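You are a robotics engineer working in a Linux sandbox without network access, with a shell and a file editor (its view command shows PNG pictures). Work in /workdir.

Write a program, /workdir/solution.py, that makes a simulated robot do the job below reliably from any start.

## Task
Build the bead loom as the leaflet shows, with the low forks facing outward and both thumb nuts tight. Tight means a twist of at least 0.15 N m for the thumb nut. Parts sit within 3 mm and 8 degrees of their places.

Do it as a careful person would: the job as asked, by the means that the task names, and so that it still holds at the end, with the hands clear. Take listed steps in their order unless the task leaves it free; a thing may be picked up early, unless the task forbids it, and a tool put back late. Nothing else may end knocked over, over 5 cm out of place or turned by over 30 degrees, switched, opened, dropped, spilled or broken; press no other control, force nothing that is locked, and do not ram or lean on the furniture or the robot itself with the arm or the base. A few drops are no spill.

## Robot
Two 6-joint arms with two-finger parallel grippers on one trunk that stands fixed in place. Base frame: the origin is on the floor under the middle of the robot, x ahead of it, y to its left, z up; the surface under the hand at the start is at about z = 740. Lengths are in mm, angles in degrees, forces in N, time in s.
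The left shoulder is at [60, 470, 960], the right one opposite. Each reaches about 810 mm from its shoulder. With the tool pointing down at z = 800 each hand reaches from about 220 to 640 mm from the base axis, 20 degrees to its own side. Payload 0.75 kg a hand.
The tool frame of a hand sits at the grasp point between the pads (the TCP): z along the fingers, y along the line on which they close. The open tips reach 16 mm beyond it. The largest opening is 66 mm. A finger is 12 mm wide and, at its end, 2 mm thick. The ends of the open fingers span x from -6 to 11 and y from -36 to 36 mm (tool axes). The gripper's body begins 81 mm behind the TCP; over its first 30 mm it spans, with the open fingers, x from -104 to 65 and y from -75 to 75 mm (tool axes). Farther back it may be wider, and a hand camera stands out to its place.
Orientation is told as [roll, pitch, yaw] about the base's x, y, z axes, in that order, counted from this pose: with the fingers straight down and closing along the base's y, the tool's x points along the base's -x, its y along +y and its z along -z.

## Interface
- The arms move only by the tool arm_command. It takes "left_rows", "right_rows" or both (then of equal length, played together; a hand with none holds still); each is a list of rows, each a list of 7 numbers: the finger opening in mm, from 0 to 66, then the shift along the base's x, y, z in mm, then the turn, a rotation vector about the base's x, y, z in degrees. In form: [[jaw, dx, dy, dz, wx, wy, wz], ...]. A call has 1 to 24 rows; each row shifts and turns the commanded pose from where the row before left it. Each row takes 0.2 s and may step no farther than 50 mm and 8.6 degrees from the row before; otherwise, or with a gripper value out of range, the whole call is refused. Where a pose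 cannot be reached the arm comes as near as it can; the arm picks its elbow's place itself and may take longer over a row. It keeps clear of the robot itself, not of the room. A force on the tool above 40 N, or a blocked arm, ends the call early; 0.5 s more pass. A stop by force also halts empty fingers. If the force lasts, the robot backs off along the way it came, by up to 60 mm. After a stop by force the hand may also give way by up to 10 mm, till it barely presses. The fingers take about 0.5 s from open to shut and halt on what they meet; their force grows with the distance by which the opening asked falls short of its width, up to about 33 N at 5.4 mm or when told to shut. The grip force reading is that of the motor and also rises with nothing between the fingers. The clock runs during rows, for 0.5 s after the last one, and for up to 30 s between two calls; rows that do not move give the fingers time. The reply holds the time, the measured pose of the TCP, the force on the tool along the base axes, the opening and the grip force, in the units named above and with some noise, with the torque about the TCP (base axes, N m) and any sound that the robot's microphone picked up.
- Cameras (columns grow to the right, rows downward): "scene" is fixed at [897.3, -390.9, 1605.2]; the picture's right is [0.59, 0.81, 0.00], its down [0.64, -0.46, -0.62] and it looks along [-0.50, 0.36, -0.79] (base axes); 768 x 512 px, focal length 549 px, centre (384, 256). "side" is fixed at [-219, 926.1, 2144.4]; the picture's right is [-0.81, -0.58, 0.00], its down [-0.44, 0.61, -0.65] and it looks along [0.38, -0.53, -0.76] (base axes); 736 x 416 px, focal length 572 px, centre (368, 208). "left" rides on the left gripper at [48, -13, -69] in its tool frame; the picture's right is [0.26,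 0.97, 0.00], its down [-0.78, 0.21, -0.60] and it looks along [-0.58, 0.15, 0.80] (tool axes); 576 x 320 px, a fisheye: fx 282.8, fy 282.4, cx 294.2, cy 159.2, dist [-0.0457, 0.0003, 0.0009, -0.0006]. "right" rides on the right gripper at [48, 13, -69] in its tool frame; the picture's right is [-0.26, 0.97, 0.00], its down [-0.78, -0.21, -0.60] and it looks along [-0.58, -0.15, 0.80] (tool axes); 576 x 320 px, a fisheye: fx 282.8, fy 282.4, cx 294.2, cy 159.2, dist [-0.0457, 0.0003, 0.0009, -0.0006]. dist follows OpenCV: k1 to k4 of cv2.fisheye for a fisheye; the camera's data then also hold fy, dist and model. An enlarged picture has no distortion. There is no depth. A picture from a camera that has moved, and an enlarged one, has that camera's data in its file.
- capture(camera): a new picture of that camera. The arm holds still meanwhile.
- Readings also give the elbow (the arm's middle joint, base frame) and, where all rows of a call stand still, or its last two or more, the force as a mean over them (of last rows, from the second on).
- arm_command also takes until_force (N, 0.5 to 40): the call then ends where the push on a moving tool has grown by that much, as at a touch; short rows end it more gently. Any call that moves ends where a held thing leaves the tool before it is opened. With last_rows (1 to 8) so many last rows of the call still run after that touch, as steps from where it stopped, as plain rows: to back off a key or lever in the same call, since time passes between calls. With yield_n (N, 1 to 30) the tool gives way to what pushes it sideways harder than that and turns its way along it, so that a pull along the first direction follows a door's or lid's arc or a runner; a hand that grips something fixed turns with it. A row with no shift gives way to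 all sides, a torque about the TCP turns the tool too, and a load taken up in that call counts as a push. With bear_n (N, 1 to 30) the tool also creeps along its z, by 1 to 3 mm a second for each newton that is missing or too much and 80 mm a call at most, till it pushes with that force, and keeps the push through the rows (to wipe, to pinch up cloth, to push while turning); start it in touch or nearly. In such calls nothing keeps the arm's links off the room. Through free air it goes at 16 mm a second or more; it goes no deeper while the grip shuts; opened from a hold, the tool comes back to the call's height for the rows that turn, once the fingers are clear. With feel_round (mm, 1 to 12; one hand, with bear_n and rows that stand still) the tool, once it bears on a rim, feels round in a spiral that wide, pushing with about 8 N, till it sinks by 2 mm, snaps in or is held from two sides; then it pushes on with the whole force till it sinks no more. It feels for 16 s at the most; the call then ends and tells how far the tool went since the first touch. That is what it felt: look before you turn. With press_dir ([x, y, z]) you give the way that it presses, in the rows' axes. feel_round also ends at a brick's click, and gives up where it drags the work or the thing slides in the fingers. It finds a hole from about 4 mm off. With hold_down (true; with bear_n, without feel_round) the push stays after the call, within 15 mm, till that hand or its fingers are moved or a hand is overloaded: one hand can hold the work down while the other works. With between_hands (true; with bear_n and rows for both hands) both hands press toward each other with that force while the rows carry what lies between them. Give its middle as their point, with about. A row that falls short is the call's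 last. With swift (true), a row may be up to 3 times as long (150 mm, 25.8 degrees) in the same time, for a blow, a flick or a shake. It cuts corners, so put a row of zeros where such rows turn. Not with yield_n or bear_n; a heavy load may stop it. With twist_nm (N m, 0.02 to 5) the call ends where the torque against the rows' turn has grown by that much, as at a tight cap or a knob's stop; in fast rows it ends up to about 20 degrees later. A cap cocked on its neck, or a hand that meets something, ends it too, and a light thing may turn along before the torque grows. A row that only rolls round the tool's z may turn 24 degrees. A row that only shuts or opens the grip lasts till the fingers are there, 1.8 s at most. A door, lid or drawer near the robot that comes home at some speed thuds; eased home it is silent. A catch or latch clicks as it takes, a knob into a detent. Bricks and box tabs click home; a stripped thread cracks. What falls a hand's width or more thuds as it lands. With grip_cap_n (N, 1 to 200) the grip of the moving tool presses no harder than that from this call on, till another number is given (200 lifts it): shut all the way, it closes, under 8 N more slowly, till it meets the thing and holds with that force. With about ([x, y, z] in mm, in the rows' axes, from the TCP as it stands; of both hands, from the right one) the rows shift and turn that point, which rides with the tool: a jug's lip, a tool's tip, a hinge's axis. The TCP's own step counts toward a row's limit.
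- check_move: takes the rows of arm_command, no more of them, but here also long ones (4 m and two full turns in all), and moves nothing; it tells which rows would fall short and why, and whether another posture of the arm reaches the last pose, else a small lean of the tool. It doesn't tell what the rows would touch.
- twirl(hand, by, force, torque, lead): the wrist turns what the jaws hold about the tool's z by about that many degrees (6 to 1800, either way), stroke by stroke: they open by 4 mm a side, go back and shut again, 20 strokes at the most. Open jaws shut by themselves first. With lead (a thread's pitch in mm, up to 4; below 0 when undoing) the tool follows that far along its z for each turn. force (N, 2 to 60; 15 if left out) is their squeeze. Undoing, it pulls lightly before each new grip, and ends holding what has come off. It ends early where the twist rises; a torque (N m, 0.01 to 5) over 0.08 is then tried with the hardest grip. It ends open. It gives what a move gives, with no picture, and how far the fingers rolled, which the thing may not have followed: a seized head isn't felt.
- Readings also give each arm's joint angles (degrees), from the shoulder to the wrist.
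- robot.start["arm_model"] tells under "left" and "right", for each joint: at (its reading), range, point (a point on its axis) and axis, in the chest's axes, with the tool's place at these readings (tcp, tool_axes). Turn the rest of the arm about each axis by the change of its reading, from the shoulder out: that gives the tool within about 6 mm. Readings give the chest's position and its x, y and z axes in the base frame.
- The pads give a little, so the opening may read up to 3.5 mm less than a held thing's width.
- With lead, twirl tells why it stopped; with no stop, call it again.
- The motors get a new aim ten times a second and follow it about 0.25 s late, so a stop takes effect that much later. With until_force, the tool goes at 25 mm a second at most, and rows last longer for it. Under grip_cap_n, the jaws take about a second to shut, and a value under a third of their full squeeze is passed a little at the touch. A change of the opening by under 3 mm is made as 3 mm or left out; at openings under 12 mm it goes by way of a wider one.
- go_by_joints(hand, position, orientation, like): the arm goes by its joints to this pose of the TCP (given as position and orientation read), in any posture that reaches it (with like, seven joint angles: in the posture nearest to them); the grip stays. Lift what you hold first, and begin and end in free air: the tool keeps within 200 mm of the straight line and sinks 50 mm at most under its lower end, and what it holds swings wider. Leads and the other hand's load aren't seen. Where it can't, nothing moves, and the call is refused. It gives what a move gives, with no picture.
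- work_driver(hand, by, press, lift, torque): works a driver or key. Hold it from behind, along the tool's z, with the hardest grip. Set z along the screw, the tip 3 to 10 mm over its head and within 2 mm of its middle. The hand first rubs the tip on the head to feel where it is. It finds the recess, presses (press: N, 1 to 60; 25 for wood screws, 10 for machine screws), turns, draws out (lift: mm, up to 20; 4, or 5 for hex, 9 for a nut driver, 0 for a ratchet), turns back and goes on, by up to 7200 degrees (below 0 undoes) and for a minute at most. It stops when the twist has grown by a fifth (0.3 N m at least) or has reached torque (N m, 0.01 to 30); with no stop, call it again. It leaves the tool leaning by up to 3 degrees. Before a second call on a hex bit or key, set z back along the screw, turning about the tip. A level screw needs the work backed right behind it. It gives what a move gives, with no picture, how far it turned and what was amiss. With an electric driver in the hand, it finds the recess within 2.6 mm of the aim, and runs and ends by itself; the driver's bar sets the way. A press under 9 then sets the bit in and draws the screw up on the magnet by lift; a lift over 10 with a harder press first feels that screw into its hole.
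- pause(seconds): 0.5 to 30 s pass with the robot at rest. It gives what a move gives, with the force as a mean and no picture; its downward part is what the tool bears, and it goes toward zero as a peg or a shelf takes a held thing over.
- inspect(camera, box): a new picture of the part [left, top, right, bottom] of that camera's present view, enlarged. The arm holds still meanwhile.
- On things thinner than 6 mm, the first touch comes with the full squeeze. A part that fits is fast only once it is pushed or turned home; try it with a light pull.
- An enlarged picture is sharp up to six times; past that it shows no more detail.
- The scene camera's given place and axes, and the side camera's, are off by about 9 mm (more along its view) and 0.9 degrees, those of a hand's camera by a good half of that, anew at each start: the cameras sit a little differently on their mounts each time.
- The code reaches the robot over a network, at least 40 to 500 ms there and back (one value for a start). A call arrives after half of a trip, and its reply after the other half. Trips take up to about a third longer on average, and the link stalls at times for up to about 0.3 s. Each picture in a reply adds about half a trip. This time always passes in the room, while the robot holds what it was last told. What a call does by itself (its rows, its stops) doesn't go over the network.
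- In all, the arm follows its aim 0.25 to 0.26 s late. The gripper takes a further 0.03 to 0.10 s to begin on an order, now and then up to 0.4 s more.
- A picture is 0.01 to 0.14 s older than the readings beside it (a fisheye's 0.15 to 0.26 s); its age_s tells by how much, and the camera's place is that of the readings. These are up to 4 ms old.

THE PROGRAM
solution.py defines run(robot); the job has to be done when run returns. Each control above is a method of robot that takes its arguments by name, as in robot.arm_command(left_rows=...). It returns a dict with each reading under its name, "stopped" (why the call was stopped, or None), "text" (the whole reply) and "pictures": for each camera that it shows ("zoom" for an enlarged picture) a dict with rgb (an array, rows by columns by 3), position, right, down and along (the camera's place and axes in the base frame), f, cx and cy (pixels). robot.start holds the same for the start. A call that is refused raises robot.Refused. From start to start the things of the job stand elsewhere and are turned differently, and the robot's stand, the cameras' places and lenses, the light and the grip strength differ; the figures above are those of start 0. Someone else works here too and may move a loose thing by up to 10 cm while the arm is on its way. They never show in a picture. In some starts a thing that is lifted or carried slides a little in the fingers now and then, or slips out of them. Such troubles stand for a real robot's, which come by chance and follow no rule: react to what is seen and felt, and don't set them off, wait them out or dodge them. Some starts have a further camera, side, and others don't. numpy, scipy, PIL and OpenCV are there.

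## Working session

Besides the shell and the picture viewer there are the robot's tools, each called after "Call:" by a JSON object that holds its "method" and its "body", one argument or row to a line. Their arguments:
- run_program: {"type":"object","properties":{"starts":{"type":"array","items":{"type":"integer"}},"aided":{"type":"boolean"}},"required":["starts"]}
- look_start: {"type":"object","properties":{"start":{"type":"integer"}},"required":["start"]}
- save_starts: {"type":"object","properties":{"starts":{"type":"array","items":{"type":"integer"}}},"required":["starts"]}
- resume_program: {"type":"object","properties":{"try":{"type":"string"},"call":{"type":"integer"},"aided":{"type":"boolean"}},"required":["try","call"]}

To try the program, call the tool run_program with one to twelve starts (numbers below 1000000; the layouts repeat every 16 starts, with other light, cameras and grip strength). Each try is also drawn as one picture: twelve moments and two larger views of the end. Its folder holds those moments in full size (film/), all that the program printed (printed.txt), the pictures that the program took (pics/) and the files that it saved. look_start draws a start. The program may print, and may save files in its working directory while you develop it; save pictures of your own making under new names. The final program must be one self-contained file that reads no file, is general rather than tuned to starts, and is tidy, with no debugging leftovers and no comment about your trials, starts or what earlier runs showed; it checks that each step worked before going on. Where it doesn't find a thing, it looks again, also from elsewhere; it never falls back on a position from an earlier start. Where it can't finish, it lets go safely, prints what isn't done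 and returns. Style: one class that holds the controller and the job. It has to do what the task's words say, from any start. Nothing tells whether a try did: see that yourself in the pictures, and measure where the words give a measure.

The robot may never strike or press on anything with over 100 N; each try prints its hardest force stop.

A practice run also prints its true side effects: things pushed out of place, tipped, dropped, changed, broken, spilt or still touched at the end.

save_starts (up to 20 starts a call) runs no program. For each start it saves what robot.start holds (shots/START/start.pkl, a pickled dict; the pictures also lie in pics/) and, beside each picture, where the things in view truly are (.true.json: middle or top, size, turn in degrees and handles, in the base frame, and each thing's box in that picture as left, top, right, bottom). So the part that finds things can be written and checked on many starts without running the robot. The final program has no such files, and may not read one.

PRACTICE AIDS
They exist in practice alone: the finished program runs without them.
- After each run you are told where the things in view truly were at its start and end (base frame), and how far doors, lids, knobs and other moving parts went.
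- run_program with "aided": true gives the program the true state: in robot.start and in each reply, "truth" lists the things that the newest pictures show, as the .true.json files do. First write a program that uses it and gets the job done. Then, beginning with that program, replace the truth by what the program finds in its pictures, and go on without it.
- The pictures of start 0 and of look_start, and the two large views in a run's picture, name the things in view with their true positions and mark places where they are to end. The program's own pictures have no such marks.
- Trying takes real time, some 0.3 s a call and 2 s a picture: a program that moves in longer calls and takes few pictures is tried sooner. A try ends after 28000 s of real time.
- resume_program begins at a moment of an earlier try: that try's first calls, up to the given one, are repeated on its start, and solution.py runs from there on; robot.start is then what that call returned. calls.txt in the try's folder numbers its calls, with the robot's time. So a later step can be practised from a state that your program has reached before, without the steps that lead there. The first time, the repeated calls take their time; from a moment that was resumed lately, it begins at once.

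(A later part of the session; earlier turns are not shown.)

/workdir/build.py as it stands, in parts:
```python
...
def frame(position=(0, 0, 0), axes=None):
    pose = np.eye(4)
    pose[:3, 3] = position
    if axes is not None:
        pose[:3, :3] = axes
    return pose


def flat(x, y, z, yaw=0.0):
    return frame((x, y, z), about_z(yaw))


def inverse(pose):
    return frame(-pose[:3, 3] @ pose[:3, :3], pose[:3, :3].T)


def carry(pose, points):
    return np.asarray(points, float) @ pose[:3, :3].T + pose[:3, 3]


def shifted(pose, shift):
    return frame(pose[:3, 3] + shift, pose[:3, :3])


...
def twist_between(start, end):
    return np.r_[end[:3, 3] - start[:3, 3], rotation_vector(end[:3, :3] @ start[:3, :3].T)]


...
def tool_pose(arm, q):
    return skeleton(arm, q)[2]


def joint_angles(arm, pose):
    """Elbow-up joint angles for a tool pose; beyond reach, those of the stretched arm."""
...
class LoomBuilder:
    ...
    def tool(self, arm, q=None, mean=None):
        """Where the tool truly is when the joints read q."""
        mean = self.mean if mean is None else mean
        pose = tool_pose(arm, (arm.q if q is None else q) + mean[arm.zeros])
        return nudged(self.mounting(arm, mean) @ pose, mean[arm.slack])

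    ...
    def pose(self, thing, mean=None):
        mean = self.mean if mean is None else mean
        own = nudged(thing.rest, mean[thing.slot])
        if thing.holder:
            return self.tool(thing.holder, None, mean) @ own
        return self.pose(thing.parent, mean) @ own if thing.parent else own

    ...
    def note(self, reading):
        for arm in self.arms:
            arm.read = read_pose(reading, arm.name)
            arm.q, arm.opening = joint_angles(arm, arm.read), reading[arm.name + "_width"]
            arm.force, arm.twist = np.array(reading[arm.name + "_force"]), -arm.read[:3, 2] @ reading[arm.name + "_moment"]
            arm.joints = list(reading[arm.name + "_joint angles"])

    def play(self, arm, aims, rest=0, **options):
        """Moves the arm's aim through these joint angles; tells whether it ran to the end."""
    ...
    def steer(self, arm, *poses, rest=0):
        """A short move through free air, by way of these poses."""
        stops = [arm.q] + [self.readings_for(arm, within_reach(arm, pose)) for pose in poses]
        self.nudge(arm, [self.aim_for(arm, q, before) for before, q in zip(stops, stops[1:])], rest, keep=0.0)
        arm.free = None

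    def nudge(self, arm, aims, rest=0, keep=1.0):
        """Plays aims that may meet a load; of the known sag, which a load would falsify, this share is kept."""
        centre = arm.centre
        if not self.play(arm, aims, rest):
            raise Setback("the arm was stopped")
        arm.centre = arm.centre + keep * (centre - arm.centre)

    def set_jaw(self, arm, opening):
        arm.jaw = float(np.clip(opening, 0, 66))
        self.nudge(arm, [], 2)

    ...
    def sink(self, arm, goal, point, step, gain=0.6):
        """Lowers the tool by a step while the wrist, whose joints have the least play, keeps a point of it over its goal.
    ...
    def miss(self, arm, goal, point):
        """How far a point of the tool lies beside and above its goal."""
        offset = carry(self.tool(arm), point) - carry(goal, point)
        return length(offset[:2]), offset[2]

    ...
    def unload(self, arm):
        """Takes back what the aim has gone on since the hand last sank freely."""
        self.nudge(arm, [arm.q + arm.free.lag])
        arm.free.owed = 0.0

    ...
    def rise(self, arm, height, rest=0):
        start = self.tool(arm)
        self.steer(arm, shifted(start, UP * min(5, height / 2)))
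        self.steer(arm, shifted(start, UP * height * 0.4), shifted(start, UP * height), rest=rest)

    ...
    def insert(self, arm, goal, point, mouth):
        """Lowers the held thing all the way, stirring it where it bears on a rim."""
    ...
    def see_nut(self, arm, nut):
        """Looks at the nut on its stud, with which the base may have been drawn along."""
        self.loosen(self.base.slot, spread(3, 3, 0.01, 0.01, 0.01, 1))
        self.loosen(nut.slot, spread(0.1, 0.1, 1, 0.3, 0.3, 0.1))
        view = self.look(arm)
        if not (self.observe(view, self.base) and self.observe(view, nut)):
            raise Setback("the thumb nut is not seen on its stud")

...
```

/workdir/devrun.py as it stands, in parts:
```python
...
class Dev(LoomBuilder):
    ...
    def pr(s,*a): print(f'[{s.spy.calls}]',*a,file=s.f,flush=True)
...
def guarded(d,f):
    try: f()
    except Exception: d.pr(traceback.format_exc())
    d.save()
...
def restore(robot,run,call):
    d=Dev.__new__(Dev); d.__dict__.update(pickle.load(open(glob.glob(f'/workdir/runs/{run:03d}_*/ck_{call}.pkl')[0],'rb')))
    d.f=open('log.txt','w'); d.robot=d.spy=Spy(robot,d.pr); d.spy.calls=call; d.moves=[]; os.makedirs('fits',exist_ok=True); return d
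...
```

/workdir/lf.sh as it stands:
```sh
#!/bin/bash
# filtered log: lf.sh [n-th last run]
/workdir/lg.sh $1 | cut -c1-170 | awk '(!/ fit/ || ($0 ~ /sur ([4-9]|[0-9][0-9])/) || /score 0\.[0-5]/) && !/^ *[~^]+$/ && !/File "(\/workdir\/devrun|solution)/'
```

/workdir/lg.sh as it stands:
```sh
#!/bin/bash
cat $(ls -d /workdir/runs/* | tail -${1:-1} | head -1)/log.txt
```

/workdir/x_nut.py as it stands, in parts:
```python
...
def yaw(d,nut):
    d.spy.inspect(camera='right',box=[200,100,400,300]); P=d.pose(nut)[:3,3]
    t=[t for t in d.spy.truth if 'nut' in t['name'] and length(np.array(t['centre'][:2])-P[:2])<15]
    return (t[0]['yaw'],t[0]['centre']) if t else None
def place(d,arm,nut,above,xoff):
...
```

```bash
cd /workdir && ./lf.sh | grep -v "stroke 270" | sed -n 8,140p | cut -c1-130
```

```text
[343]   !! arm_command stopped in row 4 (right hand): the torque grew by the amount asked; the commanded pose is now the measured 
[356] placed [0.7 3.9] friction -0.074 grip 25.5
[358] TRIAL 4 2.5 4 loosened (130.0, [282.0, -33.0, 803.0])
[360]    q6 -112.4 lag 0.32 tw 0.126 w 22.7 g 25.2 (127.0, [282.0, -33.0, 803.0])
[361]    q6 -108.6 lag 0.49 tw 0.131 w 22.7 g 25.2 
[362]    q6 -104.3 lag 0.17 tw 0.094 w 22.7 g 24.8 
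[363]    q6 -100.5 lag 0.42 tw 0.11 w 22.7 g 25.2 
[364]    q6 -96.7 lag 0.56 tw 0.135 w 22.7 g 25.3 
[366]    q6 -92.4 lag 0.33 tw 0.132 w 22.7 g 25.4 (107.0, [282.0, -33.0, 803.0])
[367]    q6 -88.5 lag 0.45 tw 0.106 w 22.7 g 24.7 
[368]    q6 -84.7 lag 0.57 tw 0.078 w 22.7 g 25.5 
[369]    q6 -80.5 lag 0.41 tw 0.111 w 22.7 g 25.5 
[370]    q6 -76.6 lag 0.49 tw 0.149 w 22.7 g 24.6 
[372]    q6 -72.5 lag 0.4 tw 0.089 w 22.7 g 24.9 (87.0, [282.0, -33.0, 802.0])
[373]    q6 -68.7 lag 0.57 tw 0.144 w 22.7 g 24.8 
[374]    q6 -64.9 lag 0.8 tw 0.135 w 22.7 g 24.9 
[375]    q6 -60.9 lag 0.77 tw 0.163 w 22.7 g 25.0 
[377]    q6 -56.9 lag 0.78 tw 0.194 w 22.4 g 25.0 (74.0, [282.0, -33.0, 802.0])
[379]    q6 -52.7 lag 0.58 tw 0.229 w 22.4 g 24.8 (70.0, [281.0, -33.0, 802.0])
[381]    q6 -48.7 lag 0.5 tw 0.209 w 22.4 g 25.1 (68.0, [281.0, -33.0, 802.0])
[383]    q6 -45.2 lag 1.01 tw 0.292 w 22.4 g 24.8 (65.0, [281.0, -33.0, 802.0])
[385]    q6 -40.9 lag 0.67 tw 0.342 w 22.7 g 25.5 (63.0, [281.0, -33.0, 802.0])
[387]    q6 -37.1 lag 0.85 tw 0.275 w 22.7 g 25.2 (63.0, [281.0, -33.0, 802.0])
[389]    q6 -32.8 lag 0.57 tw 0.255 w 23.0 g 25.3 (62.0, [281.0, -33.0, 802.0])
[391] RESULT 4 2.5 4 0.342 (62.0, [281.0, -33.0, 802.0])
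[405] placed [0.3 0.2] friction 0.053 grip 25.1
[407] TRIAL 1 2.5 4 loosened (102.0, [281.0, -33.0, 803.0])
[409]    q6 -112.1 lag 0.27 tw 0.114 w 22.7 g 25.1 (99.0, [281.0, -33.0, 802.0])
[410]    q6 -108.4 lag 0.54 tw 0.127 w 22.7 g 25.2 
[411]    q6 -104.3 lag 0.45 tw 0.127 w 22.7 g 25.3 
[412]    q6 -100.4 lag 0.62 tw 0.135 w 22.7 g 24.9 
[413]    q6 -96.4 lag 0.59 tw 0.142 w 22.7 g 25.1 
[415]    q6 -92.4 lag 0.64 tw 0.169 w 22.7 g 24.9 (79.0, [281.0, -33.0, 802.0])
[416]    q6 -88.5 lag 0.68 tw 0.148 w 22.7 g 24.8 
[418]    q6 -84.3 lag 0.52 tw 0.183 w 22.7 g 25.0 (72.0, [281.0, -33.0, 802.0])
[420]    q6 -80.8 lag 1.01 tw 0.245 w 22.7 g 24.4 (69.0, [281.0, -33.0, 802.0])
[422]    q6 -76.3 lag 0.49 tw 0.174 w 22.7 g 25.1 (65.0, [281.0, -33.0, 802.0])
[424] RESULT 1 2.5 4 0.245 (65.0, [281.0, -33.0, 802.0])
[437] placed [0.1 0.5] friction -0.088 grip 25.6
[439] TRIAL 1 0.5 4 loosened (102.0, [281.0, -33.0, 803.0])
[441]    q6 -113.1 lag 0.68 tw 0.171 w 22.7 g 24.7 (99.0, [281.0, -33.0, 802.0])
[442]    q6 -108.9 lag 0.49 tw 0.121 w 22.7 g 25.0 
[444]    q6 -105.1 lag 0.64 tw 0.181 w 22.7 g 25.6 (91.0, [281.0, -33.0, 802.0])
[445]    q6 -101.0 lag 0.54 tw 0.127 w 22.7 g 24.9 
[446]    q6 -96.9 lag 0.44 tw 0.168 w 22.4 g 25.1 
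[448]    q6 -93.2 lag 0.79 tw 0.168 w 22.7 g 25.0 (80.0, [281.0, -33.0, 802.0])
[450]    q6 -89.1 lag 0.62 tw 0.195 w 22.7 g 25.4 (75.0, [281.0, -33.0, 802.0])
[452]    q6 -84.9 lag 0.49 tw 0.226 w 22.7 g 24.7 (72.0, [281.0, -33.0, 802.0])
[454]    q6 -81.1 lag 0.66 tw 0.217 w 22.7 g 24.8 (68.0, [281.0, -33.0, 802.0])
[456]    q6 -77.0 lag 0.55 tw 0.235 w 22.7 g 25.4 (64.0, [281.0, -33.0, 802.0])
[458]    q6 -73.2 lag 0.81 tw 0.211 w 22.7 g 24.6 (61.0, [281.0, -33.0, 802.0])
[460]    q6 -69.2 lag 0.8 tw 0.226 w 22.7 g 24.2 (59.0, [281.0, -33.0, 802.0])
[462]    q6 -65.3 lag 0.82 tw 0.231 w 22.7 g 25.0 (56.0, [281.0, -33.0, 802.0])
[464]    q6 -61.2 lag 0.72 tw 0.259 w 22.7 g 25.1 (54.0, [281.0, -33.0, 802.0])
[466]    q6 -57.2 lag 0.8 tw 0.201 w 22.7 g 25.5 (53.0, [281.0, -33.0, 802.0])
[468]    q6 -53.2 lag 0.8 tw 0.311 w 23.0 g 25.1 (53.0, [281.0, -33.0, 802.0])
[470]    q6 -49.0 lag 0.6 tw 0.231 w 22.4 g 25.6 (53.0, [281.0, -33.0, 802.0])
[472] RESULT 1 0.5 4 0.311 (53.0, [281.0, -33.0, 802.0])
[480] placed [1.  2.9] friction 0.066 grip 25.3
[481]   !! arm_command stopped in row 8 (right hand): the held thing left the tool; the commanded pose is now the measured one ['s
[483] TRIAL 2.5 4.5 4 loosened (53.0, [284.0, -33.0, 802.0])
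[484] Traceback (most recent call last):
    try: f()
  File "/workdir/build.py", line 1616, in assemble
    self.carry_out(self.next_move(self.candidates(seat), seat))
    checkpoint(s); s.pr('MOVE',m.thing.name,s.pose(m.thing)[:3,3].round(),m.arm.name,'lean',m.grip.lean,'w',m.grip.width,'cost',ro
                                                                                                                                  
  File "/workdir/build.py", line 1404, in carry_out
    self.screw_on(arm, seat)
  File "/workdir/build.py", line 1496, in screw_on
    self.run_down(arm, nut)
  File "/workdir/build.py", line 1507, in run_down
    borne.append(self.tighten(arm, nut, friction))
    Dev.tighten=lambda s,*a: tighten(*a)
    for a,x in ((4,2.5),(1,2.5),(1,0.5),(2.5,4.5)): trial(d,arm,nut,a,x)
  File "/workdir/x_nut.py", line 30, in trial
    LoomBuilder.stroke(d,arm,nut,step,rest=3); tw.append(arm.twist)
  File "/workdir/build.py", line 1426, in stroke
    raise Setback("the thumb nut left the fingers")
dev.Setback: the thumb nut left the fingers

[484] left zeros [-2.54 -0.24  0.15  7.75 -1.3   0.74] mount [-4.24  4.5  -0.43 -0.33  0.02  0.22] eye [ 2.54 -4.44  4.56  0.39 -0
[484] right zeros [ 0.2  -0.03  0.25 -0.81 -0.95  2.47] mount [-1.82  0.96 -0.81  0.17  0.08  0.02] eye [-7.45  1.54  5.4   0.18  
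[484] base [343.  -28.2 740. ] [ -0.1  -0.1 -83.2]
[484] parts block [456.1 333.5 740. ] [  0.   0. -91.]
[484] bar cradle [ 465.5 -321.5  740. ] [   0.    0. -108.]
[484] teal spool [273.   31.4 760.6] [ -0.4  -1.8 -68.2]
[484] red spool [281.5 -32.8 760.7] [ 0.2 -1.3 66.8]
[484] thumb nut [273.3  31.4 795.5] [ 1.6 -1.3 66.8]
[484] thumb nut [281.4 -34.2 795.7] [  -0.9    0.8 -158.2]
[484] bead cup [ 274. -282.  740.] [   0.    0. -170.]
[484] upright [491.2 284.9 758. ] [  0.   0. -91.]
[484] upright [419.2 286.1 758. ] [  0.   0. -91.]
[484] upright [492.9 380.9 758. ] [  0.   0. -91.]
[484] upright [420.9 382.1 758. ] [  0.   0. -91.]
[484] warp roller [ 488.7 -250.2  761. ] [   0.    0. -108.]
[484] warp roller [ 457.8 -345.3  761. ] [   0.    0. -108.]
[484] spring bar [ 473.2 -297.7  759. ] [   0.    0. -108.]
[484] spring bar [ 442.3 -392.8  759. ] [   0.    0. -108.]
```

```bash
cd /workdir && ls runs/030_start9/ck_* && cat >> x_nut.py <<'E'
def turn(d,arm,xoff,angle,step,**k):
    start=tool_pose(arm,arm.aim); axis=frame((xoff,0,0)); c=arm.centre
    r=d.play(arm,[joint_angles(arm,start@axis@flat(0,0,0,t)@inverse(axis)) for t in np.arange(1,int(abs(angle)/step)+1)*step*np.sign(angle)],**k); arm.centre=c; return r
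def trial2(d,arm,nut,above,xoff,levels):
    dev.NUT_OFFSET=xoff
    place(d,arm,nut,above,xoff)
    for nm in levels:
        turn(d,arm,xoff,-49,7); y0=yaw(d,nut); q0=arm.q[5]
        turn(d,arm,xoff,6,3)
        r=turn(d,arm,xoff,72,3,twist_nm=nm)
        d.pr('LEVEL',above,xoff,nm,'ran through' if r else 'stopped','from',y0,'to',yaw(d,nut),'turned',round(arm.q[5]-q0),'w',arm.opening,'tw',round(arm.twist,2))
        if r: break
E
cat > solution.py <<'E'
import sys; sys.path.insert(0,'/workdir')
from x_nut import *
def run(robot):
    d=restore(robot,30,343)
    def job():
        arm=d.arms[1]; nut=[n for n in d.nuts if not n.done][0]
        trial2(d,arm,nut,1,1.0,(.03,.06,.1,.14,.18,.22,.26,.3))
    guarded(d,job)
E
python3 -c "import solution"; tail -3 runs/030_start9/calls.txt; sed -n 340,346p runs/030_start9/calls.txt
```

```text
runs/030_start9/ck_242.pkl
runs/030_start9/ck_344.pkl
482 812.0 s go_by_joints
483 812.3 s inspect
484 814.1 s arm_command
340 641.0 s arm_command
341 642.2 s arm_command
342 643.6 s arm_command
343 645.5 s arm_command
344 646.5 s go_by_joints
345 647.9 s arm_command
346 649.6 s arm_command
```

```bash
cd /workdir && sed -i 's/30,343/30,344/' solution.py
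```

```text
(no output)
```

Call:
{"method": "resume_program", "body": {
  "try": "030_start9",
  "call": 344,
  "aided": true
}}

```text
start 9: the program ran to its end; ended at 700 s after 31 calls; force stops 0; side effects: w loom nut is still touched; picture: runs/031_start9/film.png
truly, at the start (base frame, mm): loom base middle [401.0, -8.0, 773.0], turned -92.0 degrees; loom upright middle [493.0, 377.0, 790.0], turned -91.0 degrees; loom upright middle [421.0, 378.0, 790.0], turned -91.0 degrees; loom upright middle [491.0, 281.0, 790.0], turned -91.0 degrees; loom upright middle [419.0, 282.0, 790.0], turned -91.0 degrees; warp roller middle [489.0, -250.0, 761.0], turned -108.0 degrees; spring bar middle [473.0, -298.0, 759.0], turned -108.0 degrees; warp roller middle [458.0, -345.0, 761.0], turned -108.0 degrees; spring bar middle [442.0, -393.0, 759.0], turned -108.0 degrees; teal thread spool middle [301.0, 212.0, 758.0], turned 159.0 degrees; red thread spool middle [556.0, -170.0, 758.0], turned -88.0 degrees; bead cup middle [274.0, -282.0, 754.0], turned -170.0 degrees; thumb nut middle [293.0, 323.0, 746.0], turned 46.0 degrees; thumb nut middle [266.0, -465.0, 746.0], turned -118.0 degrees; parts block middle [456.0, 333.0, 749.0], turned -91.0 degrees; bar cradle middle [465.0, -322.0, 751.0], turned -108.0 degrees
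truly, at the end (base frame, mm): loom base middle [344.0, -28.0, 773.0], turned -83.0 degrees; loom upright middle [493.0, 377.0, 790.0], turned -91.0 degrees; loom upright middle [421.0, 378.0, 790.0], turned -91.0 degrees; loom upright middle [491.0, 281.0, 790.0], turned -91.0 degrees; loom upright middle [419.0, 282.0, 790.0], turned -91.0 degrees; warp roller middle [489.0, -250.0, 761.0], turned -108.0 degrees; spring bar middle [473.0, -298.0, 759.0], turned -108.0 degrees; warp roller middle [458.0, -345.0, 761.0], turned -108.0 degrees; spring bar middle [442.0, -393.0, 759.0], turned -108.0 degrees; teal thread spool middle [274.0, 32.0, 778.0], turned 133.0 degrees; red thread spool middle [282.0, -32.0, 778.0], turned -54.0 degrees; bead cup middle [274.0, -282.0, 754.0], turned -170.0 degrees; thumb nut middle [274.0, 33.0, 802.0], turned 126.0 degrees; thumb nut middle [282.0, -33.0, 802.0], turned 65.0 degrees; parts block middle [456.0, 333.0, 749.0], turned -91.0 degrees; bar cradle middle [465.0, -322.0, 751.0], turned -108.0 degrees
```

```bash
cd /workdir; ./lf.sh | grep -v "stroke 270" | head -30 | cut -c1-190
```

```text
[358] placed [0.5 0.1] friction -0.13 grip 24.8
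[362]   !! arm_command stopped in row 17 (right hand): the torque grew by the amount asked; the commanded pose is now the measured one ['stopped in row 17 (right hand): t
[364] LEVEL 1 1.0 0.03 stopped from (123.0, [282.0, -33.0, 803.0]) to (72.0, [282.0, -33.0, 802.0]) turned 53 w 22.4 tw -0.15
[368]   !! arm_command stopped in row 18 (right hand): the torque grew by the amount asked; the commanded pose is now the measured one ['stopped in row 18 (right hand): t
[370] LEVEL 1 1.0 0.06 stopped from (122.0, [282.0, -33.0, 803.0]) to (69.0, [282.0, -33.0, 802.0]) turned 55 w 22.4 tw -0.14
[375] LEVEL 1 1.0 0.1 ran through from (116.0, [282.0, -33.0, 803.0]) to (65.0, [282.0, -33.0, 802.0]) turned 77 w 21.9 tw 0.28
[375] left zeros [-2.54 -0.24  0.15  7.75 -1.3   0.74] mount [-4.18  4.52 -0.42 -0.33  0.02  0.22] eye [ 2.54 -4.44  4.56  0.39 -0.08  0.13]
[375] right zeros [ 0.2  -0.01  0.25 -0.8  -0.95  2.48] mount [-1.78  0.98 -0.76  0.17  0.07  0.02] eye [-7.46  1.54  5.39  0.18  0.59  0.2 ]
[375] base [343.4 -28.1 740. ] [ -0.   -0.1 -83.2]
[375] parts block [456.1 333.5 740. ] [  0.   0. -91.]
[375] bar cradle [ 465.5 -321.5  740. ] [   0.    0. -108.]
[375] teal spool [273.5  31.6 760.6] [ -0.4  -1.8 -68.2]
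[375] red spool [281.9 -32.6 760.7] [ 0.2 -1.3 66.8]
[375] thumb nut [273.8  31.6 795.5] [ 1.6 -1.3 66.8]
[375] thumb nut [282.  -33.7 795.7] [  -1.     0.9 -158.2]
[375] bead cup [ 274. -282.  740.] [   0.    0. -170.]
[375] upright [491.2 284.9 758. ] [  0.   0. -91.]
[375] upright [419.2 286.1 758. ] [  0.   0. -91.]
[375] upright [492.9 380.9 758. ] [  0.   0. -91.]
[375] upright [420.9 382.1 758. ] [  0.   0. -91.]
[375] warp roller [ 488.7 -250.2  761. ] [   0.    0. -108.]
[375] warp roller [ 457.8 -345.3  761. ] [   0.    0. -108.]
[375] spring bar [ 473.2 -297.7  759. ] [   0.    0. -108.]
[375] spring bar [ 442.3 -392.8  759. ] [   0.    0. -108.]
```

```bash
cd /workdir && ls runs/ | head -40; grep -rhi "twirl" runs/01[2-7]*/log.txt runs/01[2-7]*/printed.txt | cut -c1-420 | head -30
```

```text
002_start2
003_start0
004_start0
005_start0
006_start0
007_start3
008_start0
009_start5
010_start5
011_start0
012_start9
013_start9
014_start9
015_start9
016_start9
017_start9
018_start1
019_start1
020_start1
021_start1
022_start1
023_start1
024_start1
025_start1
026_start1
027_start1
028_start9
029_start9
030_start9
031_start9
[310]   !! twirl the arm has no room for the strokes ['fingers rolled: 203.0', 'strokes: 5', 'stopped: the arm has no room for the strokes']
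[313]   !! twirl None ['fingers rolled: 13.0', 'strokes: 3']
[316]   !! twirl None ['fingers rolled: 3.0', 'strokes: 3']
```

```bash
cd /workdir && cat >> x_nut.py <<'E'
def align(d,arm,nut,xoff):
    if arm.opening>22.8:
        d.set_jaw(arm,32); turn(d,arm,xoff,15,7.5); d.set_jaw(arm,0)
def trial3(d,arm,nut,above,xoff,step,swift=False,rest=0):
    dev.NUT_OFFSET=xoff
    place(d,arm,nut,above,xoff)
    y=yaw(d,nut)[0]
    if y<80: turn(d,arm,xoff,-(88-y)-5,2)
    y0=yaw(d,nut)[0]; q0=arm.q[5]; w0=arm.opening; off=carry(inverse(d.tool(arm)),d.pose(nut)[:3,3]).round(1)
    ang=y0-46; tw=[]
    if swift:
        r=d.spy.arm_command(right_rows=[[0.0]+twist_between(tool_pose(arm,arm.aim),tool_pose(arm,arm.aim+np.eye(6)[5]*ang)).tolist()],swift=True); d.note(r); arm.aim=arm.aim+np.eye(6)[5]*ang
    elif step>8:
        c=arm.centre; d.play(arm,[arm.aim+np.eye(6)[5]*ang]); arm.centre=c
    elif rest:
        for k in range(int(ang/step)): turn(d,arm,xoff,step,step,rest=rest); tw.append(round(arm.twist,2))
    else: turn(d,arm,xoff,ang,step)
    d.pr('RESULT',above,xoff,'step',step,swift,rest,'from',y0,'to',yaw(d,nut),'turned',round(arm.q[5]-q0),'w',w0,arm.opening,'tw',round(arm.twist,2),'off',off,np.array(tw))
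E
cat > solution.py <<'E'
import sys; sys.path.insert(0,'/workdir')
from x_nut import *
def run(robot):
    d=restore(robot,30,344)
    def job():
        arm=d.arms[1]; nut=[n for n in d.nuts if not n.done][0]
        for a in ((1,2.5,3),(1,1,3),(1,-0.5,3),(3,1,3),(5.5,1,3),(1,1,1),(1,1,7.5),(1,1,22),(1,1,22,True),(1,1,4,False,3)): trial3(d,arm,nut,*a)
        d.set_jaw(arm,42); d.rise(arm,50); d.set_jaw(arm,0); d.pr('empty',d.spy.last['right_grip_force'],arm.opening)
    guarded(d,job)
E
python3 -c "import solution"
```

```text
(no output)
```

Call:
{"method": "resume_program", "body": {
  "try": "030_start9",
  "call": 344,
  "aided": true
}}

```text
start 9: the program ran to its end; ended at 853 s after 157 calls; force stops 0; side effects: w loom spool is still touched; w loom nut is still touched; picture: runs/032_start9/film.png
truly, at the start (base frame, mm): loom base middle [401.0, -8.0, 773.0], turned -92.0 degrees; loom upright middle [493.0, 377.0, 790.0], turned -91.0 degrees; loom upright middle [421.0, 378.0, 790.0], turned -91.0 degrees; loom upright middle [491.0, 281.0, 790.0], turned -91.0 degrees; loom upright middle [419.0, 282.0, 790.0], turned -91.0 degrees; warp roller middle [489.0, -250.0, 761.0], turned -108.0 degrees; spring bar middle [473.0, -298.0, 759.0], turned -108.0 degrees; warp roller middle [458.0, -345.0, 761.0], turned -108.0 degrees; spring bar middle [442.0, -393.0, 759.0], turned -108.0 degrees; teal thread spool middle [301.0, 212.0, 758.0], turned 159.0 degrees; red thread spool middle [556.0, -170.0, 758.0], turned -88.0 degrees; bead cup middle [274.0, -282.0, 754.0], turned -170.0 degrees; thumb nut middle [293.0, 323.0, 746.0], turned 46.0 degrees; thumb nut middle [266.0, -465.0, 746.0], turned -118.0 degrees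; parts block middle [456.0, 333.0, 749.0], turned -91.0 degrees; bar cradle middle [465.0, -322.0, 751.0], turned -108.0 degrees
truly, at the end (base frame, mm): loom base middle [340.0, -29.0, 773.0], turned -83.0 degrees; loom upright middle [493.0, 377.0, 790.0], turned -91.0 degrees; loom upright middle [421.0, 378.0, 790.0], turned -91.0 degrees; loom upright middle [491.0, 281.0, 790.0], turned -91.0 degrees; loom upright middle [419.0, 282.0, 790.0], turned -91.0 degrees; warp roller middle [489.0, -250.0, 761.0], turned -108.0 degrees; spring bar middle [473.0, -298.0, 759.0], turned -108.0 degrees; warp roller middle [458.0, -345.0, 761.0], turned -108.0 degrees; spring bar middle [442.0, -393.0, 759.0], turned -108.0 degrees; teal thread spool middle [269.0, 30.0, 778.0], turned 134.0 degrees; red thread spool middle [278.0, -35.0, 778.0], turned -53.0 degrees; bead cup middle [274.0, -282.0, 754.0], turned -170.0 degrees; thumb nut middle [269.0, 30.0, 802.0], turned 126.0 degrees; thumb nut middle [278.0, -35.0, 802.0], turned 76.0 degrees; parts block middle [456.0, 333.0, 749.0], turned -91.0 degrees; bar cradle middle [465.0, -322.0, 751.0], turned -108.0 degrees
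```

```bash
cd /workdir; ./lg.sh | grep -E "placed|RESULT|empty|!!|Setback|Error" | cut -c1-230
```

```text
[361] placed [ 0.9 -1.3] friction -0.114 grip 25.4
[366] RESULT 1 2.5 step 3 False 0 from 73.0 to (73.0, [280.0, -36.0, 802.0]) turned 26 w 28.6 22.4 tw 0.25 off [ 7.2  1.  14.8] []
[376] placed [0.4 0.6] friction 0.119 grip 24.9
[381] RESULT 1 1 step 3 False 0 from 92.0 to (64.0, [280.0, -36.0, 802.0]) turned 44 w 22.7 23.0 tw 0.28 off [ 0.7 -0.2 16.5] []
[396] placed [0.7 0.2] friction 0.114 grip 25.1
[401] RESULT 1 -0.5 step 3 False 0 from 72.0 to (55.0, [280.0, -35.0, 802.0]) turned 23 w 22.7 22.7 tw 0.4 off [ 0.1 -0.5 16.1] []
[413] placed [0.4 1.9] friction -0.053 grip 25.1
[418] RESULT 3 1 step 3 False 0 from 55.0 to (55.0, [280.0, -35.0, 802.0]) turned 8 w 22.4 21.1 tw 0.12 off [-5.4 -0.5 17.4] []
[430] placed [0.3 4.9] friction -0.116 grip 25.3
[435] RESULT 5.5 1 step 3 False 0 from 56.0 to (56.0, [280.0, -35.0, 802.0]) turned 8 w 23.0 23.2 tw 0.28 off [ 4.7 -0.2 20.2] []
[448] placed [1.3 0.4] friction -0.079 grip 24.5
[454] RESULT 1 1 step 1 False 0 from 79.0 to (58.0, [279.0, -35.0, 802.0]) turned 32 w 23.2 23.0 tw 0.24 off [ 1.6 -1.4 16.4] []
[469] placed [0.7 0.8] friction -0.055 grip 25.3
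[474] RESULT 1 1 step 7.5 False 0 from 79.0 to (65.0, [279.0, -35.0, 802.0]) turned 29 w 23.2 23.5 tw 0.29 off [ 2.5 -1.  16.8] []
[486] placed [1.4 1.3] friction -0.071 grip 25.0
[491] RESULT 1 1 step 22 False 0 from 74.0 to (60.0, [278.0, -36.0, 802.0]) turned 26 w 23.2 23.5 tw 0.29 off [ 3.8 -1.5 16.9] []
[497] placed [1.1 1.2] friction -0.07 grip 25.3
```

```bash
cd /workdir && ./lg.sh | tail -42 | head -24 | cut -c1-200; python3 - <<'E'
import pickle,numpy as np
np.set_printoptions(precision=2,suppress=True,linewidth=190)
L=pickle.load(open('/workdir/runs/032_start9/log.pkl','rb'))
for m in L['moves']:
    if 374<m['call']<420: print(m['call'],m['h'],'q6',round(m['q'][5],1),'lag6',round((m['aim']-m['q'])[5],2),'tw',round(-m['T'][:3,2]@m['M'],3),'F',m['F'],'w',m['w'],m['T'][:3,3])
E
```

```text
[477]   fit90 pic29 thumb nut score 0.69 n 82 sur 0.1 [-0.  0.  0. -0. -0.  0.]
[486] placed [1.4 1.3] friction -0.071 grip 25.0
[491] RESULT 1 1 step 22 False 0 from 74.0 to (60.0, [278.0, -36.0, 802.0]) turned 26 w 23.2 23.5 tw 0.29 off [ 3.8 -1.5 16.9] []
[494]   fit91 pic33 base score 0.86 n 95 sur 3.1 [-0.2  0.7  0.5  0.2 -0.1  0.1]
[494]   fit92 pic33 thumb nut score 0.68 n 81 sur 1.0 [-0.2 -0.1  0.5 -0.1  0.1  0. ]
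[497] placed [1.1 1.2] friction -0.07 grip 25.3
[500] Traceback (most recent call last):
  File "/workdir/devrun.py", line 82, in guarded
    try: f()
         ~^^
  File "solution.py", line 7, in job
    for a in ((1,2.5,3),(1,1,3),(1,-0.5,3),(3,1,3),(5.5,1,3),(1,1,1),(1,1,7.5),(1,1,22),(1,1,22,True),(1,1,4,False,3)): trial3(d,arm,nut,*a)
                                                                                                                        ~~~~~~^^^^^^^^^^^^^^
  File "/workdir/x_nut.py", line 57, in trial3
    r=d.spy.arm_command(right_rows=[[0.0]+twist_between(tool_pose(arm,arm.aim),tool_pose(arm,arm.aim+np.eye(6)[5]*ang)).tolist()],swift=True); d.note(r); arm.aim=arm.aim+np.eye(6)[5]*ang
  File "/workdir/devrun.py", line 9, in call
    r=f(**kw); s.calls+=1
           ~~~~~~~~~~~~^^
Refused: row 1 steps farther than a row can; nothing moved

375 right q6 -60.6 lag6 -0.19 tw -0.04 F [-0.3, 0.3, 3.7] w 42.4 [279.61 -34.25 812.31]
376 right q6 -60.6 lag6 -0.19 tw -0.071 F [-3.3, -4.9, 3.3] w 22.7 [279.6  -34.35 811.91]
378 right q6 -80.1 lag6 -0.69 tw -0.142 F [-0.9, -0.6, 6.1] w 22.7 [279.31 -34.55 811.8 ]
380 right q6 -36.3 lag6 0.45 tw 0.28 F [-1.1, -2.6, 3.1] w 23.0 [280.3  -34.65 811.41]
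382 right q6 -36.0 lag6 0.21 tw -0.017 F [1.4, 2.9, 0.2] w 41.9 [280.3  -34.45 811.31]
383 right q6 -59.3 lag6 -0.69 tw -0.114 F [1.9, 2.3, 0.6] w 41.9 [280.1  -35.34 809.2 ]
385 right q6 -59.3 lag6 -0.32 tw -0.052 F [-0.2, 0.1, -4.3] w 41.9 [279.74 -35.47 818.21]
386 right q6 -59.3 lag6 -0.31 tw -0.046 F [-0.5, -0.8, 0.2] w 41.9 [280.82 -33.56 818.95]
387 right q6 -59.4 lag6 -0.28 tw 0.0 F [-3.5, -6.7, 0.7] w 41.9 [279.84 -35.08 819.22]
388 right q6 -59.3 lag6 -0.33 tw -0.023 F [-1.7, -2.1, 1.3] w 41.9 [280.33 -34.57 818.93]
389 right q6 -59.4 lag6 -0.26 tw -0.083 F [-1.3, -1.3, 2.5] w 41.9 [280.83 -33.56 818.84]
390 right q6 -59.4 lag6 -0.24 tw 0.002 F [-2.0, -3.8, 2.0] w 41.9 [281.33 -34.76 818.23]
391 right q6 -59.3 lag6 -0.32 tw 0.03 F [-1.1, -1.8, 2.4] w 41.9 [281.83 -35.15 817.74]
392 right q6 -59.3 lag6 -0.31 tw -0.042 F [-0.8, -1.4, 2.8] w 41.9 [281.13 -35.75 815.02]
393 right q6 -59.3 lag6 -0.31 tw -0.052 F [-0.2, -1.2, 2.1] w 41.9 [281.02 -35.85 814.62]
394 right q6 -59.4 lag6 -0.26 tw -0.023 F [-0.3, 0.2, 2.9] w 41.9 [280.51 -35.26 813.32]
395 right q6 -59.4 lag6 -0.17 tw -0.033 F [-1.2, 0.3, 2.8] w 41.9 [280.61 -34.95 811.43]
396 right q6 -59.3 lag6 -0.27 tw -0.031 F [-3.2, -6.0, 3.6] w 23.2 [279.82 -35.46 811.71]
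398 right q6 -86.9 lag6 -0.76 tw -0.162 F [-2.5, -1.0, 7.2] w 22.7 [279.92 -35.47 811.6 ]
400 right q6 -64.3 lag6 0.67 tw 0.399 F [0.9, 0.6, 7.6] w 22.7 [280.21 -35.76 811.51]
402 right q6 -63.9 lag6 0.26 tw -0.017 F [1.4, 1.8, -0.1] w 41.6 [279.51 -35.26 811.92]
403 right q6 -60.3 lag6 0.27 tw 0.054 F [-3.9, -6.2, 2.4] w 41.6 [279.21 -36.46 809.4 ]
405 right q6 -59.9 lag6 -0.05 tw 0.025 F [0.8, 0.6, -4.4] w 41.6 [280.14 -33.67 817.57]
406 right q6 -59.9 lag6 -0.12 tw 0.076 F [-0.7, -1.1, 1.1] w 41.6 [279.04 -32.77 818.47]
407 right q6 -59.8 lag6 -0.22 tw 0.082 F [-3.0, -8.0, 1.1] w 41.6 [278.94 -32.77 818.47]
408 right q6 -59.7 lag6 -0.24 tw 0.035 F [0.4, -0.7, 1.8] w 41.6 [280.33 -32.34 817.81]
409 right q6 -59.8 lag6 -0.17 tw 0.022 F [-1.7, -4.1, 1.4] w 41.6 [279.74 -33.25 817.28]
410 right q6 -59.8 lag6 -0.17 tw 0.051 F [-0.4, -0.9, 2.8] w 41.6 [279.63 -33.35 816.68]
411 right q6 -59.8 lag6 -0.16 tw 0.069 F [0.4, -0.3, 3.4] w 41.6 [279.63 -32.75 815.69]
412 right q6 -59.8 lag6 -0.16 tw 0.06 F [0.6, 0.4, 3.1] w 41.6 [279.32 -33.55 813.69]
413 right q6 -59.7 lag6 -0.25 tw 0.107 F [0.7, -2.0, 4.5] w 23.0 [279.31 -33.63 813.5 ]
415 right q6 -96.6 lag6 -1.37 tw -0.271 F [1.3, -2.8, 5.5] w 22.4 [284.93 -36.84 813.28]
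417 right q6 -89.0 lag6 0.1 tw 0.115 F [0.1, -7.5, 4.0] w 21.1 [285.84 -38.44 813.47]
419 right q6 -88.8 lag6 -0.15 tw 0.109 F [-1.4, -4.4, 2.1] w 42.1 [279.92 -34.24 813.08]
```

```bash
cd /workdir && cat >> x_nut.py <<'E'
def curve(d,arm,nut,above,xoff,n=22,step=2.5):
    dev.NUT_OFFSET=xoff
    place(d,arm,nut,above,xoff)
    y=yaw(d,nut)[0]; turn(d,arm,xoff,-(100-y),3); turn(d,arm,xoff,6,3)
    for k in range(n):
        c=arm.centre; d.play(arm,[arm.aim+np.eye(6)[5]*step]); arm.centre=c; tw=[arm.twist]; q=[arm.q[5]]
        for j in range(7): d.play(arm,[],1); tw.append(arm.twist); q.append(arm.q[5])
        y=yaw(d,nut)[0]
        d.pr('CURVE yaw',y,'slip',round(y+q[-1],1),'q6',np.round([q[0],q[-1]],1),'lag',round((arm.aim-arm.q)[5],2),'mean',round(np.mean(tw),3),np.array(tw),'w',arm.opening)
E
cat > solution.py <<'E'
import sys; sys.path.insert(0,'/workdir')
from x_nut import *
def run(robot):
    d=restore(robot,30,344)
    def job():
        arm=d.arms[1]; nut=[n for n in d.nuts if not n.done][0]
        curve(d,arm,nut,2,0.5)
        d.set_jaw(arm,42); d.rise(arm,50); d.set_jaw(arm,0); d.pr('empty',d.spy.last['right_grip_force'],arm.opening)
    guarded(d,job)
E
python3 -c "import solution"
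```

```text
(no output)
```

Call:
{"method": "resume_program", "body": {
  "try": "030_start9",
  "call": 344,
  "aided": true
}}

```text
start 9: the program ran to its end; ended at 866 s after 218 calls; force stops 0; side effects: none; picture: runs/033_start9/film.png
truly, at the start (base frame, mm): loom base middle [401.0, -8.0, 773.0], turned -92.0 degrees; loom upright middle [493.0, 377.0, 790.0], turned -91.0 degrees; loom upright middle [421.0, 378.0, 790.0], turned -91.0 degrees; loom upright middle [491.0, 281.0, 790.0], turned -91.0 degrees; loom upright middle [419.0, 282.0, 790.0], turned -91.0 degrees; warp roller middle [489.0, -250.0, 761.0], turned -108.0 degrees; spring bar middle [473.0, -298.0, 759.0], turned -108.0 degrees; warp roller middle [458.0, -345.0, 761.0], turned -108.0 degrees; spring bar middle [442.0, -393.0, 759.0], turned -108.0 degrees; teal thread spool middle [301.0, 212.0, 758.0], turned 159.0 degrees; red thread spool middle [556.0, -170.0, 758.0], turned -88.0 degrees; bead cup middle [274.0, -282.0, 754.0], turned -170.0 degrees; thumb nut middle [293.0, 323.0, 746.0], turned 46.0 degrees; thumb nut middle [266.0, -465.0, 746.0], turned -118.0 degrees; parts block middle [456.0, 333.0, 749.0], turned -91.0 degrees; bar cradle middle [465.0, -322.0, 751.0], turned -108.0 degrees
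truly, at the end (base frame, mm): loom base middle [344.0, -28.0, 773.0], turned -83.0 degrees; loom upright middle [493.0, 377.0, 790.0], turned -91.0 degrees; loom upright middle [421.0, 378.0, 790.0], turned -91.0 degrees; loom upright middle [491.0, 281.0, 790.0], turned -91.0 degrees; loom upright middle [419.0, 282.0, 790.0], turned -91.0 degrees; warp roller middle [489.0, -250.0, 761.0], turned -108.0 degrees; spring bar middle [473.0, -298.0, 759.0], turned -108.0 degrees; warp roller middle [458.0, -345.0, 761.0], turned -108.0 degrees; spring bar middle [442.0, -393.0, 759.0], turned -108.0 degrees; teal thread spool middle [274.0, 32.0, 778.0], turned 133.0 degrees; red thread spool middle [282.0, -32.0, 778.0], turned -54.0 degrees; bead cup middle [274.0, -282.0, 754.0], turned -170.0 degrees; thumb nut middle [274.0, 33.0, 802.0], turned 126.0 degrees; thumb nut middle [282.0, -33.0, 802.0], turned 62.0 degrees; parts block middle [456.0, 333.0, 749.0], turned -91.0 degrees; bar cradle middle [465.0, -322.0, 751.0], turned -108.0 degrees
```

```bash
cd /workdir; ./lg.sh | grep -E "placed|CURVE|empty|!!|Setback|Error" | cut -c1-230
```

```text
[357] placed [0.4 1.5] friction -0.114 grip 25.2
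[369] CURVE yaw 92.0 slip 11.5 q6 [-80.6 -80.5] lag 0.43 mean 0.091 [0.15 0.1  0.05 0.1  0.08 0.08 0.1  0.08] w 22.7
[378] CURVE yaw 90.0 slip 12.1 q6 [-78.2 -77.9] lag 0.33 mean 0.102 [0.12 0.1  0.13 0.11 0.09 0.09 0.11 0.08] w 22.7
[387] CURVE yaw 88.0 slip 12.8 q6 [-75.4 -75.2] lag 0.08 mean 0.077 [0.17 0.1  0.07 0.07 0.06 0.02 0.06 0.06] w 22.7
[396] CURVE yaw 86.0 slip 13.0 q6 [-73.2 -73. ] lag 0.44 mean 0.13 [0.2  0.13 0.16 0.12 0.08 0.09 0.12 0.12] w 22.7
[405] CURVE yaw 85.0 slip 14.5 q6 [-70.8 -70.5] lag 0.44 mean 0.106 [0.18 0.12 0.14 0.11 0.08 0.05 0.07 0.08] w 22.7
[414] CURVE yaw 83.0 slip 15.0 q6 [-68.3 -68. ] lag 0.45 mean 0.097 [0.13 0.12 0.14 0.09 0.1  0.1  0.07 0.03] w 22.7
[423] CURVE yaw 80.0 slip 14.4 q6 [-65.8 -65.6] lag 0.52 mean 0.135 [0.2  0.13 0.14 0.14 0.12 0.11 0.13 0.11] w 22.7
[432] CURVE yaw 78.0 slip 14.9 q6 [-63.4 -63.1] lag 0.48 mean 0.119 [0.2  0.11 0.1  0.11 0.09 0.16 0.09 0.1 ] w 22.7
[441] CURVE yaw 76.0 slip 15.4 q6 [-60.9 -60.6] lag 0.48 mean 0.129 [0.2  0.17 0.14 0.1  0.09 0.1  0.12 0.11] w 22.7
[450] CURVE yaw 73.0 slip 15.1 q6 [-58.2 -57.9] lag 0.29 mean 0.147 [0.28 0.23 0.16 0.11 0.1  0.09 0.09 0.11] w 22.7
[459] CURVE yaw 71.0 slip 15.6 q6 [-55.7 -55.4] lag 0.31 mean 0.148 [0.27 0.17 0.15 0.11 0.13 0.09 0.12 0.12] w 22.4
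[468] CURVE yaw 69.0 slip 15.8 q6 [-53.6 -53.2] lag 0.61 mean 0.169 [0.29 0.18 0.17 0.18 0.12 0.15 0.12 0.13] w 22.4
[477] CURVE yaw 67.0 slip 16.2 q6 [-51.1 -50.8] lag 0.71 mean 0.177 [0.29 0.22 0.14 0.15 0.18 0.12 0.17 0.14] w 22.4
[486] CURVE yaw 66.0 slip 17.7 q6 [-48.8 -48.3] lag 0.66 mean 0.207 [0.31 0.22 0.19 0.17 0.19 0.19 0.11 0.28] w 22.7
[495] CURVE yaw 65.0 slip 19.4 q6 [-46.  -45.6] lag 0.47 mean 0.186 [0.31 0.25 0.21 0.14 0.12 0.15 0.17 0.14] w 22.7
[504] CURVE yaw 64.0 slip 20.7 q6 [-43.7 -43.3] lag 0.67 mean 0.206 [0.36 0.24 0.19 0.2  0.17 0.13 0.17 0.18] w 22.7
[513] CURVE yaw 64.0 slip 23.3 q6 [-41.3 -40.7] lag 0.56 mean 0.202 [0.29 0.25 0.25 0.17 0.2  0.15 0.15 0.17] w 22.7
[522] CURVE yaw 63.0 slip 24.7 q6 [-38.7 -38.3] lag 0.66 mean 0.224 [0.34 0.27 0.19 0.21 0.18 0.22 0.2  0.2 ] w 22.7
[531] CURVE yaw 63.0 slip 27.7 q6 [-35.8 -35.3] lag 0.25 mean 0.18 [0.26 0.2  0.17 0.19 0.16 0.15 0.17 0.14] w 23.0
[540] CURVE yaw 62.0 slip 28.9 q6 [-33.5 -33.1] lag 0.54 mean 0.2 [0.23 0.22 0.18 0.21 0.18 0.18 0.22 0.19] w 23.0
[549] CURVE yaw 62.0 slip 31.3 q6 [-30.9 -30.7] lag 0.62 mean 0.215 [0.29 0.24 0.22 0.22 0.21 0.15 0.21 0.17] w 23.0
[558] CURVE yaw 62.0 slip 33.9 q6 [-28.3 -28.1] lag 0.5 mean 0.13 [0.25 0.16 0.08 0.11 0.11 0.12 0.09 0.12] w 23.0
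[562] empty 19.4 0.0
```

```bash
cd /workdir && cat >> x_nut.py <<'E'
def place2(d,arm,nut,above,xoff,q6):
    d.set_jaw(arm,40)
    d.nudge(arm,[np.r_[arm.aim[:5],q6]],1)
    d.see_nut(arm,nut)
    point,foot=np.array([xoff,0,16]),d.pose(nut)[:3,3]
    goal=frame(foot,d.tool(arm)[:3,:3])@frame(-point); arm.free=None
    d.steer(arm,shifted(goal,UP*(above+6)))
    for k in range(16):
        b,a=d.miss(arm,goal,point)
        if a<above+.5 and b<.7: break
        if d.sink(arm,goal,point,min(1.5,a-above)*(a>=above+.5)): d.unload(arm); break
    return goal,point
def peak(d,arm,nut,above,xoff,n=4):
    y=yaw(d,nut)[0]; q0=-60+((11-y)%30)
    place2(d,arm,nut,above,xoff,q0); tw=[]; ws=[]; offs=[]
    for k in range(n):
        c=arm.centre
        if k: d.set_jaw(arm,32); d.play(arm,[np.r_[arm.aim[:5],q0]])
        else: d.play(arm,[np.r_[arm.aim[:5],q0]])
        d.set_jaw(arm,0); w=arm.opening; offs.append(carry(inverse(d.tool(arm)),d.pose(nut)[:3,3]))
        d.play(arm,[arm.aim+np.eye(6)[5]*12]); arm.centre=c; tw.append(arm.twist); ws.append((w,arm.opening))
    d.pr('PEAK',above,xoff,'off',np.mean(offs,0).round(1),'mean',np.mean(tw).round(3),np.array(tw),'Fz',arm.force[2],'yaw',y,yaw(d,nut)[0],ws[-1])
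E
cat > solution.py <<'E'
import sys; sys.path.insert(0,'/workdir')
from x_nut import *
def run(robot):
    d=restore(robot,30,344)
    def job():
        arm=d.arms[1]; nut=[n for n in d.nuts if not n.done][0]
        for a,x in ((5.5,2.5),(5.5,2.5),(5.5,0),(3,4.5),(3,2.5),(3,0.5),(3,-1.5),(1.5,4.5),(1.5,2.5),(1.5,.5),(1.5,-1.5),(0,2.5),(0,.5),(0,-1.5),(8,1)): peak(d,arm,nut,a,x)
        d.set_jaw(arm,42); d.rise(arm,50)
    guarded(d,job)
E
python3 -c "import solution"
```

```text
(no output)
```

Call:
{"method": "resume_program", "body": {
  "try": "030_start9",
  "call": 344,
  "aided": true
}}

```text
start 9: the program ran to its end; ended at 1239 s after 435 calls; force stops 0; side effects: none; picture: runs/034_start9/film.png
truly, at the start (base frame, mm): loom base middle [401.0, -8.0, 773.0], turned -92.0 degrees; loom upright middle [493.0, 377.0, 790.0], turned -91.0 degrees; loom upright middle [421.0, 378.0, 790.0], turned -91.0 degrees; loom upright middle [491.0, 281.0, 790.0], turned -91.0 degrees; loom upright middle [419.0, 282.0, 790.0], turned -91.0 degrees; warp roller middle [489.0, -250.0, 761.0], turned -108.0 degrees; spring bar middle [473.0, -298.0, 759.0], turned -108.0 degrees; warp roller middle [458.0, -345.0, 761.0], turned -108.0 degrees; spring bar middle [442.0, -393.0, 759.0], turned -108.0 degrees; teal thread spool middle [301.0, 212.0, 758.0], turned 159.0 degrees; red thread spool middle [556.0, -170.0, 758.0], turned -88.0 degrees; bead cup middle [274.0, -282.0, 754.0], turned -170.0 degrees; thumb nut middle [293.0, 323.0, 746.0], turned 46.0 degrees; thumb nut middle [266.0, -465.0, 746.0], turned -118.0 degrees; parts block middle [456.0, 333.0, 749.0], turned -91.0 degrees; bar cradle middle [465.0, -322.0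, 751.0], turned -108.0 degrees
truly, at the end (base frame, mm): loom base middle [335.0, -29.0, 773.0], turned -83.0 degrees; loom upright middle [493.0, 377.0, 790.0], turned -91.0 degrees; loom upright middle [421.0, 378.0, 790.0], turned -91.0 degrees; loom upright middle [491.0, 281.0, 790.0], turned -91.0 degrees; loom upright middle [419.0, 282.0, 790.0], turned -91.0 degrees; warp roller middle [489.0, -250.0, 761.0], turned -108.0 degrees; spring bar middle [473.0, -298.0, 759.0], turned -108.0 degrees; warp roller middle [458.0, -345.0, 761.0], turned -108.0 degrees; spring bar middle [442.0, -393.0, 759.0], turned -108.0 degrees; teal thread spool middle [265.0, 31.0, 778.0], turned 133.0 degrees; red thread spool middle [273.0, -33.0, 778.0], turned -54.0 degrees; bead cup middle [274.0, -282.0, 754.0], turned -170.0 degrees; thumb nut middle [265.0, 32.0, 802.0], turned 126.0 degrees; thumb nut middle [273.0, -34.0, 802.0], turned 60.0 degrees; parts block middle [456.0, 333.0, 749.0], turned -91.0 degrees; bar cradle middle [465.0, -322.0, 751.0], turned -108.0 degrees
```

```bash
cd /workdir; ./lg.sh | grep -E "placed|PEAK|empty|!!|Setback|Error" | cut -c1-230
```

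```text
[375] PEAK 5.5 2.5 off [ 0.5 -0.3 18.1] mean 0.296 [0.35 0.28 0.3  0.26] Fz 3.2 yaw 73.0 68.0 (23.0, 22.7)
[405] PEAK 5.5 2.5 off [ 1.6 -1.3 19.3] mean 0.31 [0.25 0.34 0.34 0.32] Fz 0.7 yaw 68.0 65.0 (23.0, 22.7)
[435] PEAK 5.5 0 off [-1.1 -0.4 17.5] mean 0.336 [0.35 0.32 0.32 0.36] Fz 3.4 yaw 65.0 64.0 (22.7, 22.7)
[462] PEAK 3 4.5 off [ 4.8 -0.6 18.2] mean 0.357 [0.35 0.37 0.35 0.37] Fz 1.1 yaw 64.0 62.0 (23.0, 22.7)
[489] PEAK 3 2.5 off [ 3.7  0.1 18.5] mean 0.366 [0.38 0.35 0.36 0.38] Fz 1.0 yaw 62.0 61.0 (23.0, 22.7)
[513] PEAK 3 0.5 off [ 0.3 -0.5 17.6] mean 0.34 [0.32 0.35 0.33 0.35] Fz 1.0 yaw 61.0 60.0 (22.7, 22.7)
[542] PEAK 3 -1.5 off [-3.1 -0.5 16. ] mean 0.297 [0.36 0.24 0.31 0.28] Fz 1.1 yaw 60.0 60.0 (22.4, 22.4)
[569] PEAK 1.5 4.5 off [ 6.5  0.1 16.6] mean 0.342 [0.37 0.35 0.26 0.39] Fz 3.1 yaw 60.0 59.0 (23.0, 22.7)
[597] PEAK 1.5 2.5 off [ 0.7  1.1 14.9] mean 0.09 [ 0.11  0.12  0.13 -0.01] Fz 4.9 yaw 59.0 60.0 (28.4, 27.8)
[627] PEAK 1.5 0.5 off [ 0.9 -0.6 15.8] mean 0.333 [0.34 0.35 0.32 0.32] Fz 1.9 yaw 60.0 58.0 (23.0, 22.7)
[660] PEAK 1.5 -1.5 off [-4.   1.2 14.4] mean 0.044 [-0.02 -0.    0.12  0.07] Fz 6.8 yaw 58.0 62.0 (27.3, 25.4)
[689] PEAK 0 2.5 off [ 2.9  0.5 16.4] mean 0.306 [0.31 0.34 0.28 0.3 ] Fz 2.9 yaw 62.0 60.0 (23.0, 22.7)
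[716] PEAK 0 0.5 off [-1.1 -0.5 16. ] mean 0.347 [0.37 0.36 0.32 0.33] Fz 3.1 yaw 60.0 59.0 (22.7, 22.7)
[746] PEAK 0 -1.5 off [-3.   0.9 13.8] mean 0.101 [0.11 0.1  0.12 0.07] Fz 2.1 yaw 59.0 61.0 (28.4, 27.3)
[776] PEAK 8 1 off [-0.2 -0.8 19.7] mean 0.341 [0.34 0.31 0.33 0.38] Fz 1.2 yaw 61.0 60.0 (23.2, 22.7)
```

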